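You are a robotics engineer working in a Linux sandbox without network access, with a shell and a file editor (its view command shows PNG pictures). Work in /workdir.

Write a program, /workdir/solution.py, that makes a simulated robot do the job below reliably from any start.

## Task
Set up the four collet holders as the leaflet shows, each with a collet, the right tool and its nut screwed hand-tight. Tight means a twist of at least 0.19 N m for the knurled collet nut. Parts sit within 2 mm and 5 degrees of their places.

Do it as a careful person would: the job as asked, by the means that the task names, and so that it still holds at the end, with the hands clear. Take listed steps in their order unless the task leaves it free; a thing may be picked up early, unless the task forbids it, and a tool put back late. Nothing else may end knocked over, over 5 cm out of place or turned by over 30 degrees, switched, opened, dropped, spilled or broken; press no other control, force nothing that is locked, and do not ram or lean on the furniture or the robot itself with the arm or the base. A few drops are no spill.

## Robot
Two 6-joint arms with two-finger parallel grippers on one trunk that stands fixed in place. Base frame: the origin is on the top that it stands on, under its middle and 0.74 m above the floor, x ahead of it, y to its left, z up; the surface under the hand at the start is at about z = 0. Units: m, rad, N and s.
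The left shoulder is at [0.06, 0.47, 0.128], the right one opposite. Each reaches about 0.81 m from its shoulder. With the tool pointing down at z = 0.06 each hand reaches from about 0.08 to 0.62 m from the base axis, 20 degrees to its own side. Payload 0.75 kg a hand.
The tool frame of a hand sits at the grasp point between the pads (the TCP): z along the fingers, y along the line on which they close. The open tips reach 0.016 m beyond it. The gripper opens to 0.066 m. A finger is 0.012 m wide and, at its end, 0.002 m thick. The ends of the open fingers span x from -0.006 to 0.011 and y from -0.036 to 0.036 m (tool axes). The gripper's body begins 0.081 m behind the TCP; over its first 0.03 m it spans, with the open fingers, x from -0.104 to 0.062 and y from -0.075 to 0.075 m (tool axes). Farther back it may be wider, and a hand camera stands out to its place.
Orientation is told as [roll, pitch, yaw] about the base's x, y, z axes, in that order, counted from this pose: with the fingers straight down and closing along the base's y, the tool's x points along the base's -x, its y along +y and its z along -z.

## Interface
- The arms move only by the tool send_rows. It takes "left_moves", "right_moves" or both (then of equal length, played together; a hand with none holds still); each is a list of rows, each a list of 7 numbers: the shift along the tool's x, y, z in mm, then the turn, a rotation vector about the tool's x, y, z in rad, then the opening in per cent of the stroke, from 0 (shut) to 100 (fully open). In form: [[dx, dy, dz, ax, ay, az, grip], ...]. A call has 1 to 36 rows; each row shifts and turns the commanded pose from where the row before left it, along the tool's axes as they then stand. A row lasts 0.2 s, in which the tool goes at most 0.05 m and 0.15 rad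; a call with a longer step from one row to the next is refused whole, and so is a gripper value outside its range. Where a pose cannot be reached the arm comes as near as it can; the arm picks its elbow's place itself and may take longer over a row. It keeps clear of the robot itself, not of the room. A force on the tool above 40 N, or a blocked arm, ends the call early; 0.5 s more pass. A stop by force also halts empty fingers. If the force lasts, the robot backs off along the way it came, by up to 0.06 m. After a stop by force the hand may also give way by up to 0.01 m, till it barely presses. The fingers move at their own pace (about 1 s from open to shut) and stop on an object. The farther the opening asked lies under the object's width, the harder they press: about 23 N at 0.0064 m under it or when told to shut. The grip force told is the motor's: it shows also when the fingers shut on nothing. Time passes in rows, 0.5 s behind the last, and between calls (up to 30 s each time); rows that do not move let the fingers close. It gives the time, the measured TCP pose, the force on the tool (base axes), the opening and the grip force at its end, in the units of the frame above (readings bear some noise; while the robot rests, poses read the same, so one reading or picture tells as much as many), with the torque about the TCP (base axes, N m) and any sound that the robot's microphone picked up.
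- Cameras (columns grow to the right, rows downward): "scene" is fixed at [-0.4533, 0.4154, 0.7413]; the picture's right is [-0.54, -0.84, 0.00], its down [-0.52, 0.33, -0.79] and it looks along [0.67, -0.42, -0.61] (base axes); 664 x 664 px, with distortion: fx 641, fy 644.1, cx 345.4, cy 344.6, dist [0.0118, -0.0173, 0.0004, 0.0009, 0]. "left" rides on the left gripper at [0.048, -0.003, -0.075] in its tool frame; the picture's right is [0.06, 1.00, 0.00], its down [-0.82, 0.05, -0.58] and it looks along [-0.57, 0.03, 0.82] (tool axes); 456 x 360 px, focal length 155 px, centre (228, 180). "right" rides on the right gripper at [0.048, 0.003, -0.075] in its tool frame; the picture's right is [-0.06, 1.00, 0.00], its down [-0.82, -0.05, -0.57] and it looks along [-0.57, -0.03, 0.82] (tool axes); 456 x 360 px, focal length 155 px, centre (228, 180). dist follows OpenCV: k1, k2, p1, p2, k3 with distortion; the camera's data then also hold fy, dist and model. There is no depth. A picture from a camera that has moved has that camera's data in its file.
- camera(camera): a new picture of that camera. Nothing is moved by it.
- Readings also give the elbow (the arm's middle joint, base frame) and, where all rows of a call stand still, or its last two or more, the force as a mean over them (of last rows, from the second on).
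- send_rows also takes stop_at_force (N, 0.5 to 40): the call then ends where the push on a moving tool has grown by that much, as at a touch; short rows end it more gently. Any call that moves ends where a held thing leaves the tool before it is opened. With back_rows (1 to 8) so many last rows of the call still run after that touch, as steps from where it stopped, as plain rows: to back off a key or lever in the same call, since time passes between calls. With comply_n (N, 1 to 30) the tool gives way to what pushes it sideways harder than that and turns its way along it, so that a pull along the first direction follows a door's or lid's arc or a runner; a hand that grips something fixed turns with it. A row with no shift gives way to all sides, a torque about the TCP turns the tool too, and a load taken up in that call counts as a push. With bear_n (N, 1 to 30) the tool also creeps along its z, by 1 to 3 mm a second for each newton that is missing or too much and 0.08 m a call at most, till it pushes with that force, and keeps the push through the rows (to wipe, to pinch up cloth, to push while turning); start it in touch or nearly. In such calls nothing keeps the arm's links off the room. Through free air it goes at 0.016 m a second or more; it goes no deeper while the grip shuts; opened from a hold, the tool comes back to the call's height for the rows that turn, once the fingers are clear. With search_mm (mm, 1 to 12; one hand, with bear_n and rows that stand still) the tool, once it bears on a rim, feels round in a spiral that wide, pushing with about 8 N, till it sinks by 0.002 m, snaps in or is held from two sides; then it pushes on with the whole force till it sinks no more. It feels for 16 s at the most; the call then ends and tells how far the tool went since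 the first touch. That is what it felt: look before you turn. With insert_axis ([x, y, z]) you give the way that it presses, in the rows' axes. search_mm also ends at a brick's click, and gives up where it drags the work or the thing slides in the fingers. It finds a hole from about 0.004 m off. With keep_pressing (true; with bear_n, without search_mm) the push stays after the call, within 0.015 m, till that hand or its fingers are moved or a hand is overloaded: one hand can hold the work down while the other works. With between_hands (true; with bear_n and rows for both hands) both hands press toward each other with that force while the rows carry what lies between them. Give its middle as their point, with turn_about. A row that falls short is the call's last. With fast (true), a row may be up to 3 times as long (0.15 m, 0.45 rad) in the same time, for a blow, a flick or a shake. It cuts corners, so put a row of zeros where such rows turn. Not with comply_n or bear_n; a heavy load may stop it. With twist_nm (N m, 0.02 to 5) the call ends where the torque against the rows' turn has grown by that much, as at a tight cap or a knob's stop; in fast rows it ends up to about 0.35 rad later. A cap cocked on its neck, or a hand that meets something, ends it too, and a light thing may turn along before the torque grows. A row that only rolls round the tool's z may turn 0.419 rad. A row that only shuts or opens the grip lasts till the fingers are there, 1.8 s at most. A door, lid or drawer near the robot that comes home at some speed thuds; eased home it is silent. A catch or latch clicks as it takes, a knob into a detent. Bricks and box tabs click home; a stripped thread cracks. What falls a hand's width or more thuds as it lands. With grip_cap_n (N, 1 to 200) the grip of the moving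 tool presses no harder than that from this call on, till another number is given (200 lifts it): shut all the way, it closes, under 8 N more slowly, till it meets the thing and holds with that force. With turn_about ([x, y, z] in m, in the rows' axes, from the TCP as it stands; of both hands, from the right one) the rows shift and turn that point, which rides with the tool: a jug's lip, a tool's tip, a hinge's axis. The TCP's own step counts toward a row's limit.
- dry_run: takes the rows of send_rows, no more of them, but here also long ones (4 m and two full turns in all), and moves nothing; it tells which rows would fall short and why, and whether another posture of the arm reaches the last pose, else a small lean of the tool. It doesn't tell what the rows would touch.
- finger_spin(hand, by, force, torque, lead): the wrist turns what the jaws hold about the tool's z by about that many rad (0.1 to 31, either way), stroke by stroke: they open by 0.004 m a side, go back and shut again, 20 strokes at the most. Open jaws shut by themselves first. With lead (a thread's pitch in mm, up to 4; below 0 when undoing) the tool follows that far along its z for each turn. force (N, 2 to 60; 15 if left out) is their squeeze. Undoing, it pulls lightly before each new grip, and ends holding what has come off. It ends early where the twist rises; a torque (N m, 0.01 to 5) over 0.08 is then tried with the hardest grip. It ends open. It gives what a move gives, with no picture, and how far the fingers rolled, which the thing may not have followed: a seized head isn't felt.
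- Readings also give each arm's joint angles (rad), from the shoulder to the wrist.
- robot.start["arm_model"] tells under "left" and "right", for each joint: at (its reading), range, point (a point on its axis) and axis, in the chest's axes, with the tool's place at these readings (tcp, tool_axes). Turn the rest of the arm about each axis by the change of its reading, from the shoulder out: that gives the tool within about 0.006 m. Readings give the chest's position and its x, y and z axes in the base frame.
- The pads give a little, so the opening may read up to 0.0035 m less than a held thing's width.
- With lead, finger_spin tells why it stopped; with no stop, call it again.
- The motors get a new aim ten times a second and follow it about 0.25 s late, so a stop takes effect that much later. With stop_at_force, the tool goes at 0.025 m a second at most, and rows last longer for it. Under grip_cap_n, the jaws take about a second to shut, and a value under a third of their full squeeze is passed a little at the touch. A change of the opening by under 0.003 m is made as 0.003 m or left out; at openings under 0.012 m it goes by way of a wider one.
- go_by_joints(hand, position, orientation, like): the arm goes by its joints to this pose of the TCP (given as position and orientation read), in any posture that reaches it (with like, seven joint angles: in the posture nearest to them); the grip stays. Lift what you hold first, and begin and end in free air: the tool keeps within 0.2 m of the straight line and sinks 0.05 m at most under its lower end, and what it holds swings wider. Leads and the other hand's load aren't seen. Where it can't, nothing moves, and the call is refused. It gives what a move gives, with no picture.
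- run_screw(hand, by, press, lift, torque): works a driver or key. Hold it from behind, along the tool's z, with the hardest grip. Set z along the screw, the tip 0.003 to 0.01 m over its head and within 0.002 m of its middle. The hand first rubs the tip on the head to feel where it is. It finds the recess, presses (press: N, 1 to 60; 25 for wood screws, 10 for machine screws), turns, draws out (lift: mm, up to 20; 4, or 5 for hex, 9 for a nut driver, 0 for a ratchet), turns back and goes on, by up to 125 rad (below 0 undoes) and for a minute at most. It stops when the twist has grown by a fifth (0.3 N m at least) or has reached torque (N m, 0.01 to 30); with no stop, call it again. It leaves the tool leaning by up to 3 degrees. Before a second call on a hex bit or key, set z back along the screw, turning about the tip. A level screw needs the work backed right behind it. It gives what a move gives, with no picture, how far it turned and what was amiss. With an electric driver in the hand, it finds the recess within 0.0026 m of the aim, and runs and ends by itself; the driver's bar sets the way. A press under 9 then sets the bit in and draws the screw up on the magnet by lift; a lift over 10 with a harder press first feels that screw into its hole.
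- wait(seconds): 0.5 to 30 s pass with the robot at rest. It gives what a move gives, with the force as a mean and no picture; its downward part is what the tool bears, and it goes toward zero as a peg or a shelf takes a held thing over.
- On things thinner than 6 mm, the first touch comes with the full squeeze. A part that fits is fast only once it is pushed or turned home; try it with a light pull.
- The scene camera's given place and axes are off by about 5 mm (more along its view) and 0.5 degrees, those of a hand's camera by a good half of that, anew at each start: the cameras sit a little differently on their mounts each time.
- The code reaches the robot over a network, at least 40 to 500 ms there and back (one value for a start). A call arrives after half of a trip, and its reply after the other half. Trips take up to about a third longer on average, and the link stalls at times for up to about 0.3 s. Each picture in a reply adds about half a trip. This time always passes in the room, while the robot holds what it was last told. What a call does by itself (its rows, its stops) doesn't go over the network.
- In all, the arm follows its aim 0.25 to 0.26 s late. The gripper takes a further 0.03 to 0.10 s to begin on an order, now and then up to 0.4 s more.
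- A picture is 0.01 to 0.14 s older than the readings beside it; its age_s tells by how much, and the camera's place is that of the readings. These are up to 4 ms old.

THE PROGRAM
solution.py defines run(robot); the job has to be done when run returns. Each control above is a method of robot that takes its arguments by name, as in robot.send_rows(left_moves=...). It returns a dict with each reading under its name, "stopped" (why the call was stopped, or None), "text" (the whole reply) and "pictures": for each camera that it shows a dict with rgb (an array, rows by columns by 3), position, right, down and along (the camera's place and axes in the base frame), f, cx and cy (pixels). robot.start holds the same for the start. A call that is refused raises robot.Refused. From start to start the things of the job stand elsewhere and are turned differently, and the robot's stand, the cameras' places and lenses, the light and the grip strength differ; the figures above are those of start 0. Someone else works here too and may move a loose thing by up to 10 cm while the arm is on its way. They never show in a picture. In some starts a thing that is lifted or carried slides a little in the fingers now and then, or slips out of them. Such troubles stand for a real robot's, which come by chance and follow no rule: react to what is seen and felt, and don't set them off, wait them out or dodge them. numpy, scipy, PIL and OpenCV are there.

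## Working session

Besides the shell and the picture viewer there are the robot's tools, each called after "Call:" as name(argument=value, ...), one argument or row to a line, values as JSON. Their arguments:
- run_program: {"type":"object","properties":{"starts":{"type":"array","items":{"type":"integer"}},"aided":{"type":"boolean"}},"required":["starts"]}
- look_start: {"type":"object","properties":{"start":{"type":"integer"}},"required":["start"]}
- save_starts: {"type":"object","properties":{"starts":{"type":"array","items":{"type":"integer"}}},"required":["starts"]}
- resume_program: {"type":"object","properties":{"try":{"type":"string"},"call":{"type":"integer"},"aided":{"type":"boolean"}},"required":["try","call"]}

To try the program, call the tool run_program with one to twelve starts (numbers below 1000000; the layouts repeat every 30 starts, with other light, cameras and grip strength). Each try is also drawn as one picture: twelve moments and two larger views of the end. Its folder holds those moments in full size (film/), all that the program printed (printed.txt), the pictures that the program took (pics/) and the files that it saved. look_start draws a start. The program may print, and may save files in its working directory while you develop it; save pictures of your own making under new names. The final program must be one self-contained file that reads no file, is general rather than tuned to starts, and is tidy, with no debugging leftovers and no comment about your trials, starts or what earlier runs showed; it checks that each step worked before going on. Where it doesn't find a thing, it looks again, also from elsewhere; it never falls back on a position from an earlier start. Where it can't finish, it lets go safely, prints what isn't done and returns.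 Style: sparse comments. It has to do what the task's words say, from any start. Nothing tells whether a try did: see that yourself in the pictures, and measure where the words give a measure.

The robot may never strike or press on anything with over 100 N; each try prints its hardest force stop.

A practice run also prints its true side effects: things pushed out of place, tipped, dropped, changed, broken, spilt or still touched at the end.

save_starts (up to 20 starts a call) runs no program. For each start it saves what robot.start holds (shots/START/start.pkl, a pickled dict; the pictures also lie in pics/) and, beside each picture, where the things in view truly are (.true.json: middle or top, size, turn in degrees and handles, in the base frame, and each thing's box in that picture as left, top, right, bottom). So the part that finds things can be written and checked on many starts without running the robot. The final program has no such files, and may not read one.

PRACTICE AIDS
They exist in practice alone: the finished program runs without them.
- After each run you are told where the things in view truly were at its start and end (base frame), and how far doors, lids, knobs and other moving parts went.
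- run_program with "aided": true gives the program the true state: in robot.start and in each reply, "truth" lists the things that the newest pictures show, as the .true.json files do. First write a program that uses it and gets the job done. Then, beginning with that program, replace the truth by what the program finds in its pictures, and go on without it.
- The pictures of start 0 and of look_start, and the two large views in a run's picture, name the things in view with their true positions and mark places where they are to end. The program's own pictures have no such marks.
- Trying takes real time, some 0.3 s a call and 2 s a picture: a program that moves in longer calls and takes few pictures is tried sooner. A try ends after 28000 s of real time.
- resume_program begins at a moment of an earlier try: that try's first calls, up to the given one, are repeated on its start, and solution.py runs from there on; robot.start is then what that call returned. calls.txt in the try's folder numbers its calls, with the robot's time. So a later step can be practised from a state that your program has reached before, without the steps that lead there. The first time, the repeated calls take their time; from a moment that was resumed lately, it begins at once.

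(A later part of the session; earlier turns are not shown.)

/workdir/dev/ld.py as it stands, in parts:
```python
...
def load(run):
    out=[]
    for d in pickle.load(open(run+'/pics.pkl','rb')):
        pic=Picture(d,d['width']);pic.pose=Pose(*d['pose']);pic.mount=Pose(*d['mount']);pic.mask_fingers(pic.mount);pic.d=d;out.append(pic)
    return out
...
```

Call:
run_program(
  starts=[1,2,3,4,5,6,7,8,9,11,16,29],
  aided=true,
)

```text
start 1: the program ran to its end; ended at 778 s after 658 calls; force stops 0; side effects: ch nut2 is still touched; picture: runs/017_start1/film.png
truly, at the start (base frame, m): collet middle [0.139, 0.319, 0.027], turned -62.0 degrees; spot drill middle [0.192, -0.245, 0.043], turned -99.0 degrees; collet middle [0.279, 0.241, 0.017], turned -35.0 degrees; twist drill middle [0.13, -0.289, 0.05], turned -59.0 degrees; collet middle [0.186, 0.193, 0.017], turned 121.0 degrees; countersink middle [0.184, -0.298, 0.044], turned -19.0 degrees; collet middle [0.264, 0.173, 0.017], turned -84.0 degrees; reamer middle [0.139, -0.236, 0.048], turned 21.0 degrees; knurled collet nut middle [0.152, 0.085, 0.012], turned 177.0 degrees; knurled collet nut middle [0.056, 0.099, 0.012], turned -91.0 degrees; knurled collet nut middle [0.155, -0.039, 0.012], turned -17.0 degrees; knurled collet nut middle [-0.028, -0.103, 0.012], turned -78.0 degrees; collet block middle [0.176, 0.308, 0.01], turned -62.0 degrees; tool block middle [0.161, -0.267, 0.016], turned -99.0 degrees; leaflet middle [0.492, -0.101, 0.133], turned -100.0 degrees
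truly, at the end (base frame, m): collet middle [0.235, 0.12, 0.072], turned -17.0 degrees; spot drill middle [0.234, 0.12, 0.083], turned 126.0 degrees; collet middle [0.235, 0.04, 0.072], turned -1.0 degrees; twist drill middle [0.235, 0.04, 0.09], turned 72.0 degrees; collet middle [0.235, -0.04, 0.072], turned 167.0 degrees; countersink middle [0.235, -0.04, 0.084], turned -65.0 degrees; collet middle [0.236, -0.12, 0.072], turned -30.0 degrees; reamer middle [0.235, -0.12, 0.088], turned -39.0 degrees; knurled collet nut middle [0.235, 0.04, 0.08], turned -88.0 degrees; knurled collet nut middle [0.235, 0.12, 0.08], turned -33.0 degrees; knurled collet nut middle [0.235, -0.04, 0.084], turned -5.0 degrees; knurled collet nut middle [-0.028, -0.103, 0.012], turned -78.0 degrees; tool block middle [0.161, -0.267, 0.016], turned -99.0 degrees; leaflet middle [0.492, -0.101, 0.133], turned -100.0 degrees; collet block middle [0.175, 0.308, 0.01], turned -63.0 degrees
<run_path>.Trouble: the arm fell short

start 2: the program ran to its end; ended at 573 s after 519 calls; force stops 0; side effects: none; picture: runs/017_start2/film.png
truly, at the start (base frame, m): collet middle [0.323, 0.363, 0.027], turned -53.0 degrees; spot drill middle [0.287, -0.189, 0.043], turned -70.0 degrees; collet middle [0.179, 0.285, 0.017], turned -55.0 degrees; twist drill middle [0.255, -0.258, 0.05], turned -30.0 degrees; collet middle [0.367, 0.395, 0.027], turned -19.0 degrees; countersink middle [0.306, -0.239, 0.044], turned 10.0 degrees; collet middle [0.399, 0.352, 0.027], turned -2.0 degrees; reamer middle [0.236, -0.207, 0.048], turned 50.0 degrees; knurled collet nut middle [0.182, 0.131, 0.012], turned 85.0 degrees; knurled collet nut middle [0.07, 0.135, 0.012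], turned 145.0 degrees; knurled collet nut middle [0.163, 0.037, 0.012], turned -26.0 degrees; knurled collet nut middle [0.107, -0.045, 0.012], turned -89.0 degrees; collet block middle [0.361, 0.357, 0.01], turned -53.0 degrees; tool block middle [0.271, -0.223, 0.016], turned -70.0 degrees
truly, at the end (base frame, m): collet middle [0.285, 0.09, 0.072], turned -58.0 degrees; spot drill middle [0.287, -0.189, 0.043], turned -70.0 degrees; collet middle [0.285, -0.07, 0.072], turned -24.0 degrees; twist drill middle [0.255, -0.258, 0.05], turned -30.0 degrees; collet middle [0.285, 0.17, 0.072], turned -21.0 degrees; countersink middle [0.306, -0.239, 0.044], turned 10.0 degrees; collet middle [0.285, 0.01, 0.072], turned 5.0 degrees; reamer middle [0.236, -0.207, 0.048], turned 50.0 degrees; knurled collet nut middle [0.182, 0.131, 0.012], turned 85.0 degrees; knurled collet nut middle [0.07, 0.135, 0.012], turned 145.0 degrees; knurled collet nut middle [0.163, 0.037, 0.012], turned -26.0 degrees; knurled collet nut middle [0.107, -0.045, 0.012], turned -89.0 degrees; tool block middle [0.271, -0.223, 0.016], turned -70.0 degrees; collet block middle [0.361, 0.357, 0.01], turned -53.0 degrees; leaflet middle [0.538, -0.04, 0.133], turned -91.0 degrees
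TROUBLE collet 3 the collet is not where it was
TROUBLE silver spot drill 0 there is no clear way
TROUBLE silver spot drill 0 there is no clear way
TROUBLE silver spot drill 0 there is no clear way
<run_path>.Trouble: T1 has no silver spot drill

start 3: the program ran to its end; ended at 816 s after 606 calls; force stops 0; side effects: ch nut1 is still touched; picture: runs/017_start3/film.png
truly, at the start (base frame, m): collet middle [0.264, 0.244, 0.027], turned -84.0 degrees; spot drill middle [0.347, -0.33, 0.043], turned -86.0 degrees; collet middle [0.235, 0.189, 0.017], turned 138.0 degrees; twist drill middle [0.298, -0.388, 0.05], turned -46.0 degrees; collet middle [0.165, 0.267, 0.017], turned -71.0 degrees; countersink middle [0.352, -0.384, 0.044], turned -6.0 degrees; collet middle [0.324, 0.196, 0.027], turned -33.0 degrees; reamer middle [0.294, -0.334, 0.048], turned 34.0 degrees; knurled collet nut middle [0.143, 0.097, 0.012], turned -119.0 degrees; knurled collet nut middle [0.178, -0.038, 0.012], turned -121.0 degrees; knurled collet nut middle [0.138, -0.11, 0.012], turned -174.0 degrees; knurled collet nut middle [0.171, -0.212, 0.012], turned -99.0 degrees; collet block middle [0.294, 0.22, 0.01], turned -84.0 degrees; leaflet middle [0.554, 0.044, 0.133], turned -101.0 degrees; tool block middle [0.323, -0.359, 0.016], turned -86.0 degrees
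truly, at the end (base frame, m): collet middle [0.285, -0.01, 0.072], turned -60.0 degrees; spot drill middle [0.285, 0.07, 0.083], turned -87.0 degrees; collet middle [0.285, -0.17, 0.072], turned 97.0 degrees; twist drill middle [0.285, -0.01, 0.09], turned -61.0 degrees; collet middle [0.285, 0.07, 0.072], turned -30.0 degrees; countersink middle [0.285, -0.09, 0.084], turned -5.0 degrees; collet middle [0.285, -0.09, 0.072], turned -14.0 degrees; reamer middle [0.285, -0.17, 0.088], turned 22.0 degrees; knurled collet nut middle [0.285, 0.07, 0.08], turned -74.0 degrees; knurled collet nut middle [0.285, -0.01, 0.084], turned -98.0 degrees; knurled collet nut middle [0.138, -0.11, 0.012], turned -174.0 degrees; knurled collet nut middle [0.171, -0.212, 0.012], turned -99.0 degrees; collet block middle [0.29, 0.218, 0.01], turned -86.0 degrees; leaflet middle [0.554, 0.044, 0.133], turned -101.0 degrees; tool block middle [0.323, -0.359, 0.016], turned -86.0 degrees
TROUBLE collet 3 the collet was missed
<run_path>.Trouble: the arm fell short

start 4: the program ran to its end; ended at 864 s after 742 calls; force stops 0; side effects: ch nut3 is still touched; picture: runs/017_start4/film.png
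truly, at the start (base frame, m): collet middle [0.266, 0.348, 0.017], turned -157.0 degrees; spot drill middle [0.153, -0.188, 0.043], turned -64.0 degrees; collet middle [0.139, 0.203, 0.017], turned -150.0 degrees; twist drill middle [0.128, -0.26, 0.05], turned -24.0 degrees; collet middle [0.341, 0.377, 0.017], turned -46.0 degrees; countersink middle [0.176, -0.236, 0.044], turned 16.0 degrees; collet middle [0.431, 0.294, 0.017], turned 92.0 degrees; reamer middle [0.104, -0.212, 0.048], turned 56.0 degrees; knurled collet nut middle [0.137, 0.129, 0.012], turned -173.0 degrees; knurled collet nut middle [0.204, 0.108, 0.012], turned -169.0 degrees; knurled collet nut middle [0.113, 0.047, 0.012], turned 1.0 degrees; knurled collet nut middle [0.072, -0.076, 0.012], turned 94.0 degrees; leaflet middle [0.51, 0.029, 0.133], turned -100.0 degrees; collet block middle [0.205, 0.335, 0.01], turned -85.0 degrees; tool block middle [0.14, -0.224, 0.016], turned -64.0 degrees
truly, at the end (base frame, m): collet middle [0.285, 0.089, 0.072], turned -150.0 degrees; spot drill middle [0.286, 0.17, 0.083], turned 10.0 degrees; collet middle [0.286, -0.07, 0.072], turned -120.0 degrees; twist drill middle [0.285, 0.089, 0.09], turned -71.0 degrees; countersink middle [0.285, 0.01, 0.084], turned -45.0 degrees; collet middle [0.285, 0.01, 0.072], turned 19.0 degrees; reamer middle [0.285, -0.07, 0.088], turned 1.0 degrees; knurled collet nut middle [0.285, 0.17, 0.08], turned -130.0 degrees; knurled collet nut middle [0.285, 0.09, 0.08], turned -19.0 degrees; knurled collet nut middle [0.285, 0.01, 0.08], turned 95.0 degrees; knurled collet nut middle [0.285, -0.07, 0.084], turned 138.0 degrees; tool block middle [0.14, -0.224, 0.016], turned -64.0 degrees; leaflet middle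 [0.51, 0.029, 0.133], turned -100.0 degrees; collet block middle [0.205, 0.335, 0.01], turned -85.0 degrees
<run_path>.Trouble: the arm fell short

start 5: the program ran to its end; ended at 499 s after 431 calls; force stops 0; side effects: none; picture: runs/017_start5/film.png
truly, at the start (base frame, m): collet middle [0.223, 0.307, 0.027], turned -90.0 degrees; spot drill middle [0.286, -0.261, 0.043], turned -82.0 degrees; collet middle [0.245, 0.203, 0.017], turned -132.0 degrees; twist drill middle [0.24, -0.322, 0.05], turned -42.0 degrees; collet middle [0.359, 0.357, 0.017], turned -98.0 degrees; countersink middle [0.294, -0.314, 0.044], turned -2.0 degrees; collet middle [0.277, 0.253, 0.027], turned -39.0 degrees; reamer middle [0.233, -0.268, 0.048], turned 38.0 degrees; knurled collet nut middle [0.146, 0.178, 0.012], turned 68.0 degrees; knurled collet nut middle [0.167, 0.027, 0.012], turned 168.0 degrees; knurled collet nut middle [0.212, -0.078, 0.012], turned 178.0 degrees; knurled collet nut middle [0.087, -0.063, 0.012], turned 127.0 degrees; collet block middle [0.25, 0.28, 0.01], turned -90.0 degrees; leaflet middle [0.516, 0.123, 0.133], turned -83.0 degrees; tool block middle [0.263, -0.291, 0.016], turned -82.0 degrees
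truly, at the end (base frame, m): collet middle [0.285, 0.04, 0.072], turned -60.0 degrees; spot drill middle [0.285, 0.12, 0.083], turned 53.0 degrees; collet middle [0.285, -0.12, 0.072], turned -103.0 degrees; twist drill middle [0.409, -0.096, 0.006], turned -50.0 degrees; collet middle [0.285, 0.12, 0.072], turned -176.0 degrees; countersink middle [0.285, -0.04, 0.084], turned -33.0 degrees; collet middle [0.285, -0.04, 0.072], turned 1.0 degrees; reamer middle [0.285, -0.12, 0.088], turned 10.0 degrees; knurled collet nut middle [0.104, 0.198, 0.012], turned 48.0 degrees; knurled collet nut middle [0.167, 0.027, 0.012], turned 168.0 degrees; knurled collet nut middle [0.212, -0.078, 0.012], turned 178.0 degrees; knurled collet nut middle [0.087, -0.063, 0.012], turned 127.0 degrees; tool block middle [0.263, -0.292, 0.016], turned -82.0 degrees; collet block middle [0.25, 0.28, 0.01], turned -90.0 degrees; leaflet middle [0.516, 0.123, 0.133], turned -83.0 degrees
TROUBLE nut 0 stopped in row 4 (left hand): the held thing left the tool; the commanded pose is now the measured one
<run_path>.Trouble: stopped in row 4 (left hand): the held thing left the tool; the commanded pose is now the measured one

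start 6: the program ran to its end; ended at 931 s after 596 calls; force stops 0; side effects: ch nut2 is still touched; picture: runs/017_start6/film.png
truly, at the start (base frame, m): collet middle [0.108, 0.279, 0.027], turned -88.0 degrees; spot drill middle [0.251, -0.264, 0.043], turned -100.0 degrees; collet middle [-0.056, 0.165, 0.017], turned 88.0 degrees; twist drill middle [0.188, -0.307, 0.05], turned -60.0 degrees; collet middle [0.337, 0.194, 0.017], turned 72.0 degrees; countersink middle [0.241, -0.317, 0.044], turned -20.0 degrees; collet middle [0.164, 0.227, 0.027], turned -37.0 degrees; reamer middle [0.198, -0.254, 0.048], turned 20.0 degrees; knurled collet nut middle [-0.02, 0.092, 0.012], turned 97.0 degrees; knurled collet nut middle [0.105, 0.026, 0.012], turned -64.0 degrees; knurled collet nut middle [0.02, -0.112, 0.012], turned 117.0 degrees; knurled collet nut middle [0.052, -0.2, 0.012], turned -151.0 degrees; leaflet middle [0.462, -0.1, 0.133], turned -102.0 degrees; collet block middle [0.136, 0.253, 0.01], turned -88.0 degrees; tool block middle [0.22, -0.285, 0.016], turned -100.0 degrees
truly, at the end (base frame, m): collet middle [0.186, 0.12, 0.072], turned -30.0 degrees; spot drill middle [0.185, 0.12, 0.083], turned -131.0 degrees; collet middle [0.185, -0.12, 0.072], turned 74.0 degrees; twist drill middle [0.185, 0.04, 0.09], turned -90.0 degrees; collet middle [0.185, -0.04, 0.072], turned 101.0 degrees; countersink middle [0.185, -0.04, 0.084], turned -64.0 degrees; collet middle [0.185, 0.04, 0.072], turned 0.0 degrees; reamer middle [0.185, -0.12, 0.088], turned -23.0 degrees; knurled collet nut middle [0.185, 0.12, 0.08], turned 110.0 degrees; knurled collet nut middle [0.185, 0.04, 0.08], turned 62.0 degrees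; knurled collet nut middle [0.185, -0.04, 0.084], turned -161.0 degrees; knurled collet nut middle [0.052, -0.2, 0.012], turned -151.0 degrees; tool block middle [0.219, -0.286, 0.016], turned -100.0 degrees; leaflet middle [0.462, -0.1, 0.133], turned -102.0 degrees; collet block middle [0.136, 0.253, 0.01], turned -88.0 degrees
<run_path>.Trouble: the arm fell short

start 7: the program ran to its end; ended at 722 s after 555 calls; force stops 0; side effects: ch nut1 is still touched; picture: runs/017_start7/film.png
truly, at the start (base frame, m): collet middle [0.36, 0.274, 0.017], turned 29.0 degrees; spot drill middle [0.419, -0.292, 0.043], turned -75.0 degrees; collet middle [0.172, 0.172, 0.027], turned -80.0 degrees; twist drill middle [0.381, -0.358, 0.05], turned -35.0 degrees; collet middle [0.423, 0.172, 0.017], turned 161.0 degrees; countersink middle [0.433, -0.344, 0.044], turned 5.0 degrees; collet middle [0.447, 0.091, 0.017], turned -67.0 degrees; reamer middle [0.367, -0.306, 0.048], turned 45.0 degrees; knurled collet nut middle [0.196, 0.081, 0.012], turned 160.0 degrees; knurled collet nut middle [0.199, 0.007, 0.012], turned 123.0 degrees; knurled collet nut middle [0.2, -0.074, 0.012], turned -46.0 degrees; knurled collet nut middle [0.236, -0.214, 0.012], turned 133.0 degrees; tool block middle [0.4, -0.325, 0.016], turned -75.0 degrees; collet block middle [0.202, 0.196, 0.01], turned -97.0 degrees; leaflet middle [0.607, 0.039, 0.133], turned -96.0 degrees
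truly, at the end (base frame, m): collet middle [0.335, 0.07, 0.072], turned 44.0 degrees; spot drill middle [0.335, 0.07, 0.083], turned -45.0 degrees; collet middle [0.336, -0.09, 0.072], turned -64.0 degrees; twist drill middle [0.335, -0.01, 0.09], turned -33.0 degrees; collet middle [0.335, -0.01, 0.072], turned -170.0 degrees; countersink middle [0.335, -0.09, 0.084], turned 4.0 degrees; collet middle [0.335, -0.17, 0.072], turned -155.0 degrees; knurled collet nut middle [0.335, 0.07, 0.08], turned -156.0 degrees; knurled collet nut middle [0.335, -0.01, 0.087], turned 159.0 degrees; knurled collet nut middle [0.2, -0.074, 0.012], turned -46.0 degrees; knurled collet nut middle [0.236, -0.214, 0.012], turned 133.0 degrees; collet block middle [0.202, 0.196, 0.01], turned -97.0 degrees; leaflet middle [0.607, 0.039, 0.133], turned -96.0 degrees; tool block middle [0.4, -0.325, 0.016], turned -75.0 degrees
<run_path>.Trouble: the arm fell short

start 8: the program ran to its end; ended at 435 s after 325 calls; force stops 0; side effects: ch tool1 is still touched; picture: runs/017_start8/film.png
truly, at the start (base frame, m): collet middle [0.237, 0.365, 0.017], turned 156.0 degrees; spot drill middle [0.366, -0.297, 0.043], turned -82.0 degrees; collet middle [0.291, 0.192, 0.017], turned 31.0 degrees; twist drill middle [0.32, -0.358, 0.05], turned -42.0 degrees; collet middle [0.427, 0.265, 0.017], turned 169.0 degrees; countersink middle [0.374, -0.35, 0.044], turned -2.0 degrees; collet middle [0.242, 0.2, 0.017], turned 67.0 degrees; reamer middle [0.313, -0.304, 0.048], turned 38.0 degrees; knurled collet nut middle [0.191, 0.097, 0.012], turned -55.0 degrees; knurled collet nut middle [0.194, 0.003, 0.012], turned -98.0 degrees; knurled collet nut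 middle [0.192, -0.144, 0.012], turned -56.0 degrees; knurled collet nut middle [0.386, -0.217, 0.012], turned -78.0 degrees; collet block middle [0.294, 0.309, 0.01], turned -94.0 degrees; leaflet middle [0.587, -0.015, 0.133], turned -96.0 degrees; tool block middle [0.343, -0.327, 0.016], turned -82.0 degrees
truly, at the end (base frame, m): collet middle [0.335, 0.12, 0.072], turned 174.0 degrees; spot drill middle [0.335, 0.12, 0.083], turned 72.0 degrees; collet middle [0.335, -0.12, 0.072], turned 31.0 degrees; twist drill middle [0.318, -0.359, 0.092], turned -41.0 degrees; collet middle [0.335, 0.04, 0.072], turned -180.0 degrees; countersink middle [0.374, -0.35, 0.044], turned -2.0 degrees; collet middle [0.335, -0.04, 0.072], turned 119.0 degrees; reamer middle [0.313, -0.304, 0.048], turned 38.0 degrees; knurled collet nut middle [0.191, 0.097, 0.012], turned -55.0 degrees; knurled collet nut middle [0.194, 0.003, 0.012], turned -98.0 degrees; knurled collet nut middle [0.192, -0.144, 0.012], turned -56.0 degrees; knurled collet nut middle [0.386, -0.217, 0.012], turned -78.0 degrees; tool block middle [0.343, -0.327, 0.016], turned -82.0 degrees; collet block middle [0.294, 0.309, 0.01], turned -94.0 degrees; leaflet middle [0.587, -0.015, 0.133], turned -96.0 degrees
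TROUBLE gold twist drill 1 T2 cannot be reached
<run_path>.Trouble: T2 cannot be reached

start 9: the program ran to its end; ended at 769 s after 649 calls; force stops 0; side effects: ch nut2 is still touched; picture: runs/017_start9/film.png
truly, at the start (base frame, m): collet middle [0.148, 0.336, 0.017], turned -48.0 degrees; spot drill middle [0.283, -0.303, 0.043], turned -117.0 degrees; collet middle [0.184, 0.248, 0.017], turned 128.0 degrees; twist drill middle [0.21, -0.326, 0.05], turned -77.0 degrees; collet middle [0.202, 0.426, 0.017], turned -131.0 degrees; countersink middle [0.258, -0.351, 0.044], turned -37.0 degrees; collet middle [0.403, 0.13, 0.017], turned -81.0 degrees; reamer middle [0.235, -0.278, 0.048], turned 3.0 degrees; knurled collet nut middle [0.229, 0.158, 0.012], turned -123.0 degrees; knurled collet nut middle [0.169, 0.069, 0.012], turned 124.0 degrees; knurled collet nut middle [0.19, -0.007, 0.012], turned 158.0 degrees; knurled collet nut middle [0.234, -0.166, 0.012], turned -98.0 degrees; collet block middle [0.3, 0.28, 0.01], turned -90.0 degrees; leaflet middle [0.584, -0.011, 0.133], turned -79.0 degrees; tool block middle [0.246, -0.315, 0.016], turned -117.0 degrees
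truly, at the end (base frame, m): collet middle [0.335, 0.04, 0.072], turned -2.0 degrees; spot drill middle [0.336, 0.12, 0.083], turned 154.0 degrees; collet middle [0.335, -0.04, 0.072], turned -180.0 degrees; twist drill middle [0.335, 0.04, 0.09], turned -108.0 degrees; collet middle [0.335, 0.12, 0.072], turned -130.0 degrees; countersink middle [0.335, -0.041, 0.084], turned -52.0 degrees; collet middle [0.335, -0.12, 0.072], turned -114.0 degrees; reamer middle [0.335, -0.12, 0.088], turned -27.0 degrees; knurled collet nut middle [0.335, 0.12, 0.08], turned -87.0 degrees; knurled collet nut middle [0.335, 0.04, 0.08], turned -178.0 degrees; knurled collet nut middle [0.335, -0.04, 0.083], turned -159.0 degrees; knurled collet nut middle [0.234, -0.166, 0.012], turned -98.0 degrees; leaflet middle [0.584, -0.011, 0.133], turned -79.0 degrees; tool block middle [0.246, -0.315, 0.016], turned -117.0 degrees; collet block middle [0.3, 0.28, 0.01], turned -90.0 degrees
<run_path>.Trouble: the arm fell short

start 11: the program ran to its end; ended at 649 s after 560 calls; force stops 0; side effects: ch nut1 is still touched; picture: runs/017_start11/film.png
truly, at the start (base frame, m): collet middle [0.376, 0.277, 0.027], turned -68.0 degrees; spot drill middle [0.385, -0.33, 0.043], turned -125.0 degrees; collet middle [0.225, 0.089, 0.017], turned 177.0 degrees; twist drill middle [0.31, -0.344, 0.05], turned -85.0 degrees; collet middle [0.426, 0.297, 0.027], turned -34.0 degrees; countersink middle [0.355, -0.375, 0.044], turned -45.0 degrees; collet middle [0.447, 0.247, 0.027], turned -17.0 degrees; reamer middle [0.341, -0.3, 0.048], turned -5.0 degrees; knurled collet nut middle [0.246, 0.016, 0.012], turned 80.0 degrees; knurled collet nut middle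 [0.164, -0.039, 0.012], turned 108.0 degrees; knurled collet nut middle [0.259, -0.078, 0.012], turned -179.0 degrees; knurled collet nut middle [0.169, -0.155, 0.012], turned -122.0 degrees; collet block middle [0.412, 0.262, 0.01], turned -68.0 degrees; tool block middle [0.348, -0.337, 0.016], turned -125.0 degrees; leaflet middle [0.63, 0.023, 0.133], turned -99.0 degrees
truly, at the end (base frame, m): collet middle [0.335, -0.011, 0.072], turned 152.0 degrees; spot drill middle [0.335, 0.07, 0.083], turned -156.0 degrees; collet middle [0.335, -0.17, 0.072], turned 120.0 degrees; twist drill middle [0.335, -0.01, 0.09], turned -100.0 degrees; collet middle [0.335, 0.07, 0.072], turned -19.0 degrees; countersink middle [0.335, -0.09, 0.084], turned -57.0 degrees; collet middle [0.335, -0.09, 0.072], turned -46.0 degrees; reamer middle [0.335, -0.171, 0.088], turned -19.0 degrees; knurled collet nut middle [0.335, 0.07, 0.08], turned 172.0 degrees; knurled collet nut middle [0.335, -0.01, 0.084], turned 164.0 degrees; knurled collet nut middle [0.259, -0.078, 0.012], turned -179.0 degrees; knurled collet nut middle [0.169, -0.155, 0.012], turned -122.0 degrees; leaflet middle [0.63, 0.023, 0.133], turned -99.0 degrees; collet block middle [0.411, 0.262, 0.01], turned -68.0 degrees; tool block middle [0.348, -0.337, 0.016], turned -124.0 degrees
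TROUBLE collet 3 the collet is not where it was
<run_path>.Trouble: the arm fell short

start 16: the program ran to its end; ended at 495 s after 426 calls; force stops 0; side effects: ch tool1 is still touched; picture: runs/017_start16/film.png
truly, at the start (base frame, m): collet middle [0.153, 0.343, 0.027], turned -103.0 degrees; spot drill middle [0.417, -0.237, 0.043], turned -120.0 degrees; collet middle [0.248, 0.159, 0.017], turned 118.0 degrees; twist drill middle [0.343, -0.257, 0.05], turned -80.0 degrees; collet middle [0.312, 0.358, 0.017], turned 32.0 degrees; countersink middle [0.39, -0.284, 0.044], turned -40.0 degrees; collet middle [0.194, 0.279, 0.027], turned -52.0 degrees; reamer middle [0.37, -0.21, 0.048], turned 0.0 degrees; knurled collet nut middle [0.253, 0.091, 0.012], turned 79.0 degrees; knurled collet nut middle [0.187, 0.126, 0.012], turned 93.0 degrees; knurled collet nut middle [0.162, 0.044, 0.012], turned 150.0 degrees; knurled collet nut middle [0.19, -0.066, 0.012], turned 2.0 degrees; tool block middle [0.38, -0.247, 0.016], turned -120.0 degrees; collet block middle [0.174, 0.311, 0.01], turned -103.0 degrees; leaflet middle [0.582, -0.006, 0.133], turned -85.0 degrees
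truly, at the end (base frame, m): collet middle [0.335, 0.09, 0.072], turned -60.0 degrees; spot drill middle [0.335, 0.17, 0.083], turned 148.0 degrees; collet middle [0.335, -0.07, 0.072], turned 162.0 degrees; twist drill middle [0.333, 0.092, 0.14], turned -78.0 degrees; collet middle [0.335, 0.17, 0.072], turned 48.0 degrees; countersink middle [0.389, -0.284, 0.044], turned -40.0 degrees; collet middle [0.335, 0.01, 0.072], turned -22.0 degrees; reamer middle [0.37, -0.21, 0.048], turned 0.0 degrees; knurled collet nut middle [0.253, 0.091, 0.012], turned 79.0 degrees; knurled collet nut middle [0.187, 0.126, 0.012], turned 93.0 degrees; knurled collet nut middle [0.162, 0.044, 0.012], turned 150.0 degrees; knurled collet nut middle [0.19, -0.066, 0.012], turned 2.0 degrees; leaflet middle [0.582, -0.006, 0.133], turned -85.0 degrees; collet block middle [0.173, 0.312, 0.01], turned -103.0 degrees; tool block middle [0.38, -0.247, 0.016], turned -120.0 degrees
TROUBLE gold twist drill 1 the gold twist drill does not go into T2
<run_path>.Trouble: the gold twist drill does not go into T2

start 29: the program ran to its end; ended at 449 s after 355 calls; force stops 0; side effects: none; picture: runs/017_start29/film.png
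truly, at the start (base frame, m): collet middle [0.083, 0.332, 0.017], turned -126.0 degrees; spot drill middle [0.389, -0.223, 0.043], turned -98.0 degrees; collet middle [0.128, 0.141, 0.017], turned -169.0 degrees; twist drill middle [0.328, -0.269, 0.05], turned -58.0 degrees; collet middle [0.184, 0.423, 0.017], turned -137.0 degrees; countersink middle [0.381, -0.277, 0.044], turned -18.0 degrees; collet middle [0.361, 0.227, 0.027], turned -38.0 degrees; reamer middle [0.335, -0.216, 0.048], turned 22.0 degrees; knurled collet nut middle [0.216, 0.221, 0.012], turned 3.0 degrees; knurled collet nut middle [0.169, 0.065, 0.012], turned -169.0 degrees; knurled collet nut middle [0.196, -0.004, 0.012], turned -168.0 degrees; knurled collet nut middle [0.134, -0.16, 0.012], turned 107.0 degrees; leaflet middle [0.554, 0.074, 0.133], turned -73.0 degrees; tool block middle [0.358, -0.246, 0.016], turned -98.0 degrees; collet block middle [0.334, 0.253, 0.01], turned -89.0 degrees
truly, at the end (base frame, m): collet middle [0.285, 0.04, 0.072], turned -63.0 degrees; spot drill middle [0.389, -0.223, 0.043], turned -98.0 degrees; collet middle [0.285, -0.12, 0.072], turned 121.0 degrees; twist drill middle [0.328, -0.269, 0.05], turned -58.0 degrees; collet middle [0.285, 0.12, 0.072], turned -139.0 degrees; countersink middle [0.381, -0.277, 0.044], turned -18.0 degrees; collet middle [0.285, -0.04, 0.072], turned -125.0 degrees; reamer middle [0.335, -0.216, 0.048], turned 22.0 degrees; knurled collet nut middle [0.216, 0.221, 0.012], turned 3.0 degrees; knurled collet nut middle [0.169, 0.065, 0.012], turned -169.0 degrees; knurled collet nut middle [0.196, -0.004, 0.012], turned -168.0 degrees; knurled collet nut middle [0.134, -0.16, 0.012], turned 107.0 degrees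; tool block middle [0.358, -0.246, 0.016], turned -98.0 degrees; collet block middle [0.333, 0.253, 0.01], turned -89.0 degrees; leaflet middle [0.554, 0.074, 0.133], turned -73.0 degrees
TROUBLE silver spot drill 0 there is no clear way
TROUBLE silver spot drill 0 there is no clear way
TROUBLE silver spot drill 0 there is no clear way
<run_path>.Trouble: T1 has no silver spot drill
```

```bash
cd /workdir; grep -B12 -A3 "Traceback" runs/017_start1/log.txt | cut -c1-200; tail -8 runs/017_start1/log.txt | cut -c1-200
```

```text
SEATFIT nut [-0.3   0.23  5.  ] 0.62
TRUTH SEATED knurled collet nut centre-mine [-0.98 -0.    5.  ] tilt 0 z [0.073, 0.097] at [0.235, -0.04, 0.085]
  #649 send_rows r 12  t 766.6 p [241.9 -48.5 117.6] F [0.8, 1.3, 3.3] w 0.0522 0.1  tw -0.01 
  fit rack pic 650 score 0.65 seen 149 x [ 0.07 -0.2   0.44 -1.17  0.05 -0.66] sd [0.22 0.15 0.26 2.47 3.95 1.3 ]
  #651 send_rows r 2  t 768.6 p [242.2 -48.3  91.9] F [0.8, 2.4, 3.7] w 0.0522 0.1  tw -0.03 
  #652 send_rows r 4  t 770.0 p [242.2 -49.3  88.2] F [-3.5, -8.0, -0.5] w 0.0522 0.0  tw -0.02 
  #653 send_rows r 1  t 770.9 p [242.7 -47.6  92.3] F [-1.4, -2.3, -3.5] w 0.0522 0.1  tw -0.01 
  #654 send_rows r 1  t 771.7 p [242.1 -46.2  91. ] F [5.9, 11.7, 0.5] w 0.0522 0.0  tw 0.04 
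  #655 send_rows r 1  t 772.6 p [241.2 -47.7  92.8] F [5.0, 10.3, -1.7] w 0.0522 0.1  tw -0.02 
  #656 send_rows r 1  t 774.3 p [241.4 -49.6  93. ] F [3.5, 6.0, 0.8] w 0.0403 25.9  tw 0.03 
  #657 send_rows r 5  t 776.0 p [239.9 -46.7  92.7] F [0.6, 2.2, -4.6] w 0.0403 25.1  tw 0.08 
  #658 send_rows r 5  t 777.4 p [242.2 -46.2  92.8] F [4.7, 8.2, -0.5] w 0.0403 25.7  tw 0.09 
Traceback (most recent call last):
  File "solution.py", line 1404, in run
    (globals().get('experiment') or RUN)(robot)
    ~~~~~~~~~~~~~~~~~~~~~~~~~~~~~~~~~~~~^^^^^^^
  File "solution.py", line 777, in roll
    self.send([[float(value) for value in row]] * count, self.aim if aim is None else aim, self.slack)
    ~~~~~~~~~^^^^^^^^^^^^^^^^^^^^^^^^^^^^^^^^^^^^^^^^^^^^^^^^^^^^^^^^^^^^^^^^^^^^^^^^^^^^^^^^^^^^^^^^^
  File "solution.py", line 726, in send
    raise Trouble(reply["stopped"] or "the arm fell short")
<run_path>.Trouble: the arm fell short

END cpu 59
```

```bash
cd /workdir && for s in 3 4 6 7 9 11; do echo == $s; grep -B6 "Traceback" runs/017_start$s/log.txt | cut -c1-170; done
```

```text
== 3
  #601 send_rows r 5  t 808.5 p [285.8 -15.9  91. ] F [0.6, 2.5, 1.6] w 0.0524 0.1  tw 0.0 
  #602 send_rows r 1  t 809.5 p [284.4 -15.3  93.5] F [-2.1, -4.2, -2.9] w 0.0524 0.0  tw -0.03 
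  #603 send_rows r 1  t 810.7 p [284.5 -15.7  93.8] F [-3.7, -5.7, 0.0] w 0.0405 23.8  tw -0.02 
  #604 send_rows r 5  t 812.5 p [284.1 -15.1  95.2] F [0.7, 1.5, 0.3] w 0.0405 23.5  tw 0.05 
  #605 send_rows r 5  t 814.4 p [284.6 -14.6  93.8] F [2.4, 5.6, -0.5] w 0.0403 23.6  tw -0.01 
  #606 send_rows r 5  t 815.4 p [284.7 -14.7  93.7] F [1.0, 3.6, -0.1] w 0.0403 24.3  tw 0.07 
Traceback (most recent call last):
== 4
  #737 send_rows r 1  t 856.6 p [281.8 -68.7  97.9] F [-2.9, -4.3, 0.5] w 0.0524 0.1  tw -0.09 
  #738 send_rows r 5  t 858.3 p [281.5 -68.9  96.9] F [0.9, -0.8, 2.1] w 0.0524 0.0  tw 0.01 
  #739 send_rows r 1  t 860.0 p [281.7 -68.6  96.7] F [-3.1, -4.9, 1.3] w 0.0413 22.7  tw -0.02 
  #740 send_rows r 4  t 861.5 p [281.9 -68.5  96.4] F [-1.6, -2.3, 0.8] w 0.0413 22.4  tw 0.03 
  #741 send_rows r 5  t 863.1 p [281.4 -67.5  96. ] F [1.9, 2.4, 3.8] w 0.0404 20.8  tw 0.05 
  #742 send_rows r 5  t 864.3 p [282.4 -67.7  95.7] F [-0.2, 1.3, 2.7] w 0.0402 21.3  tw 0.07 
Traceback (most recent call last):
== 6
  #591 send_rows r 1  t 921.8 p [184.2 -34.6  95. ] F [3.9, 10.9, 0.5] w 0.0522 0.0  tw -0.01 
  #592 send_rows r 1  t 923.0 p [183.1 -36.2  93.1] F [2.5, 11.8, 0.5] w 0.0522 0.1  tw 0.0 
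  #593 send_rows r 1  t 924.9 p [183.2 -36.1  93.1] F [3.7, 12.7, 0.4] w 0.0413 32.5  tw -0.01 
  #594 send_rows r 4  t 926.8 p [184.6 -36.   93.2] F [1.9, 7.1, -0.1] w 0.0413 32.4  tw 0.02 
  #595 send_rows r 5  t 928.8 p [184.5 -37.4  92.7] F [1.6, 3.5, 0.6] w 0.0413 33.0  tw 0.11 
  #596 send_rows r 5  t 930.4 p [183.8 -37.6  92.5] F [2.0, 6.8, 0.9] w 0.0413 33.0  tw 0.11 
Traceback (most recent call last):
== 7
  #550 send_rows r 1  t 713.8 p [335.7 -20.7  94.4] F [9.0, 13.5, 1.0] w 0.0522 0.0  tw 0.02 
  #551 send_rows r 1  t 714.8 p [335.2 -20.6  94.2] F [0.7, 1.4, -4.2] w 0.0522 0.0  tw 0.01 
  #552 send_rows r 1  t 716.6 p [335.7 -20.   95.9] F [-0.2, -1.5, -0.3] w 0.0412 33.3  tw 0.02 
  #553 send_rows r 4  t 718.3 p [335.7 -19.7  96.4] F [6.3, 9.2, -0.7] w 0.0407 31.3  tw 0.03 
  #554 send_rows r 5  t 720.1 p [335.5 -19.8  97. ] F [1.6, 1.5, -3.2] w 0.0407 31.6  tw -0.01 
  #555 send_rows r 5  t 721.6 p [335.8 -20.   96.7] F [-0.1, -2.7, -4.9] w 0.0407 32.2  tw 0.06 
Traceback (most recent call last):
== 9
  #644 send_rows r 1  t 761.3 p [337.3 -50.2  96.3] F [8.7, 12.5, 1.2] w 0.0517 0.1  tw 0.01 
  #645 send_rows r 1  t 762.2 p [335.1 -51.3  95. ] F [8.2, 11.8, -0.8] w 0.0517 0.1  tw 0.02 
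  #646 send_rows r 1  t 763.9 p [333.8 -49.6  95.2] F [6.2, 8.8, -0.2] w 0.0401 33.1  tw 0.01 
  #647 send_rows r 3  t 765.4 p [336.7 -47.4  95.2] F [6.9, 9.9, -4.3] w 0.0401 32.8  tw 0.13 
  #648 send_rows r 5  t 767.1 p [339.8 -51.6  95. ] F [10.0, 11.8, -0.1] w 0.0401 32.9  tw 0.03 
  #649 send_rows r 5  t 768.8 p [335.8 -52.7  94.6] F [7.1, 11.1, 1.9] w 0.0401 32.3  tw 0.07 
Traceback (most recent call last):
== 11
  #555 send_rows r 1  t 642.3 p [327.1  -3.5  91.6] F [0.2, 0.0, -5.7] w 0.0521 0.0  tw 0.03 
  #556 send_rows r 1  t 643.1 p [330.2  -1.9  93.6] F [9.5, 15.9, 0.9] w 0.0521 0.1  tw -0.01 
  #557 send_rows r 1  t 644.6 p [329.9  -2.3  93.7] F [8.8, 14.0, 0.1] w 0.0413 26.3  tw -0.04 
  #558 send_rows r 4  t 646.0 p [330.5  -2.7  93.3] F [-1.1, 0.0, -2.4] w 0.0409 26.8  tw 0.03 
  #559 send_rows r 5  t 647.6 p [330.4  -3.6  93. ] F [3.5, 6.6, 0.1] w 0.0409 26.7  tw 0.08 
  #560 send_rows r 5  t 648.6 p [330.   -3.6  92.9] F [-3.9, -5.6, -4.9] w 0.0409 26.4  tw 0.1 
Traceback (most recent call last):
```

```bash
cd /workdir && python3 - <<'E'
import pickle,numpy as np
np.set_printoptions(suppress=True,precision=3,linewidth=200)
for s in (1,3,4,7):
    M=pickle.load(open(f'runs/017_start{s}/moves.pkl','rb'))
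    print(s)
    for m in M[-4:]:
        print(m[5],m[0],'aim0',m[1],'aim',m[3][0],'q',m[4])
st=pickle.load(open('shots/0/start.pkl','rb'))
print(st['arm_model']['right']['range'])
E
grep -h "STROKE\|TIGHT" runs/017_start4/log.txt; tail -3 runs/017_start4/calls.txt
```

```text
1
655 right aim0 [ 1.185  0.408  1.414 -0.021  1.337  5.817] aim [ 1.187  0.405  1.415 -0.028  1.351  5.811] q [ 1.183  0.438  1.412 -0.044  1.342 -0.466]
656 right aim0 [ 1.187  0.405  1.415 -0.028  1.351  5.811] aim [ 1.187  0.405  1.415 -0.028  1.351  5.811] q [ 1.182  0.436  1.414 -0.045  1.349 -0.468]
657 right aim0 [ 1.187  0.405  1.415 -0.028  1.351  5.811] aim [ 1.186  0.405  1.417 -0.026  1.348  1.527] q [ 1.187  0.436  1.415 -0.042  1.337  1.522]
658 right aim0 [ 1.186  0.405  1.417 -0.026  1.348  1.527] aim [ 1.187  0.405  1.419 -0.027  1.345 -2.755] q [ 1.182  0.436  1.414 -0.042  1.33   3.051]
3
603 right aim0 [1.079 0.571 1.174 0.07  1.398 5.246] aim [1.079 0.571 1.174 0.07  1.398 5.246] q [ 1.087  0.576  1.176  0.066  1.4   -1.03 ]
604 right aim0 [1.079 0.571 1.174 0.07  1.398 5.246] aim [1.079 0.571 1.175 0.072 1.397 0.782] q [1.087 0.576 1.171 0.068 1.403 0.78 ]
605 right aim0 [1.079 0.571 1.175 0.072 1.397 0.782] aim [ 1.079  0.571  1.178  0.071  1.393 -3.501] q [1.087 0.576 1.176 0.068 1.395 2.779]
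606 right aim0 [ 1.079  0.571  1.178  0.071  1.393 -3.501] aim [ 1.079  0.572  1.178  0.07   1.393 -7.784] q [1.087 0.576 1.176 0.066 1.395 3.054]
4
739 right aim0 [1.048 0.392 1.484 0.041 1.25  5.011] aim [1.048 0.392 1.484 0.041 1.25  5.011] q [ 1.047  0.379  1.494  0.044  1.243 -1.274]
740 right aim0 [1.048 0.392 1.484 0.041 1.25  5.011] aim [1.048 0.392 1.485 0.042 1.249 0.303] q [1.047 0.379 1.492 0.044 1.243 0.291]
741 right aim0 [1.048 0.392 1.485 0.042 1.249 0.303] aim [ 1.048  0.392  1.487  0.042  1.245 -3.98 ] q [1.049 0.379 1.492 0.045 1.237 2.292]
742 right aim0 [ 1.048  0.392  1.487  0.042  1.245 -3.98 ] aim [ 1.049  0.393  1.487  0.041  1.244 -8.262] q [1.045 0.38  1.494 0.049 1.236 3.051]
7
552 right aim0 [1.    0.658 0.985 0.071 1.516 4.923] aim [1.    0.658 0.985 0.071 1.516 4.923] q [ 0.997  0.691  0.967  0.065  1.527 -1.358]
553 right aim0 [1.    0.658 0.985 0.071 1.516 4.923] aim [1.    0.658 0.986 0.072 1.515 6.415] q [0.997 0.691 0.965 0.068 1.527 0.133]
554 right aim0 [1.    0.658 0.986 0.072 1.515 6.415] aim [1.    0.658 0.989 0.073 1.512 2.131] q [0.995 0.689 0.965 0.072 1.527 2.129]
555 right aim0 [1.    0.658 0.989 0.073 1.512 2.131] aim [ 1.     0.658  0.99   0.071  1.51  -2.152] q [0.995 0.689 0.967 0.07  1.525 3.044]
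[[-3.05433, 3.05433], [-1.81514, 1.22173], [0.0, 0.0], [0.03491, 3.10669], [-3.05433, 3.05433], [-1.8326, 2.19911], [-3.05433, 3.05433]]
STROKE turned 5.7 twist 0.07 tight False
STROKE turned 11.3 twist 0.04 tight False
STROKE turned 16.9 twist 0.09 tight False
STROKE turned 18.7 twist 0.27 tight True
TIGHT turned 18.7 peak 0.43
STROKE turned 5.7 twist 0.05 tight False
STROKE turned 11.3 twist 0.04 tight False
STROKE turned 17.0 twist 0.06 tight False
STROKE turned 22.3 twist 0.05 tight False
STROKE turned 25.1 twist 0.24 tight True
TIGHT turned 25.1 peak 0.38
STROKE turned 5.7 twist 0.0 tight False
STROKE turned 11.3 twist 0.06 tight False
STROKE turned 17.0 twist 0.09 tight False
STROKE turned 22.3 twist 0.09 tight False
STROKE turned 24.3 twist 0.3 tight True
TIGHT turned 24.3 peak 0.29
740 861.5 s send_rows
741 863.1 s send_rows
742 864.3 s send_rows
```

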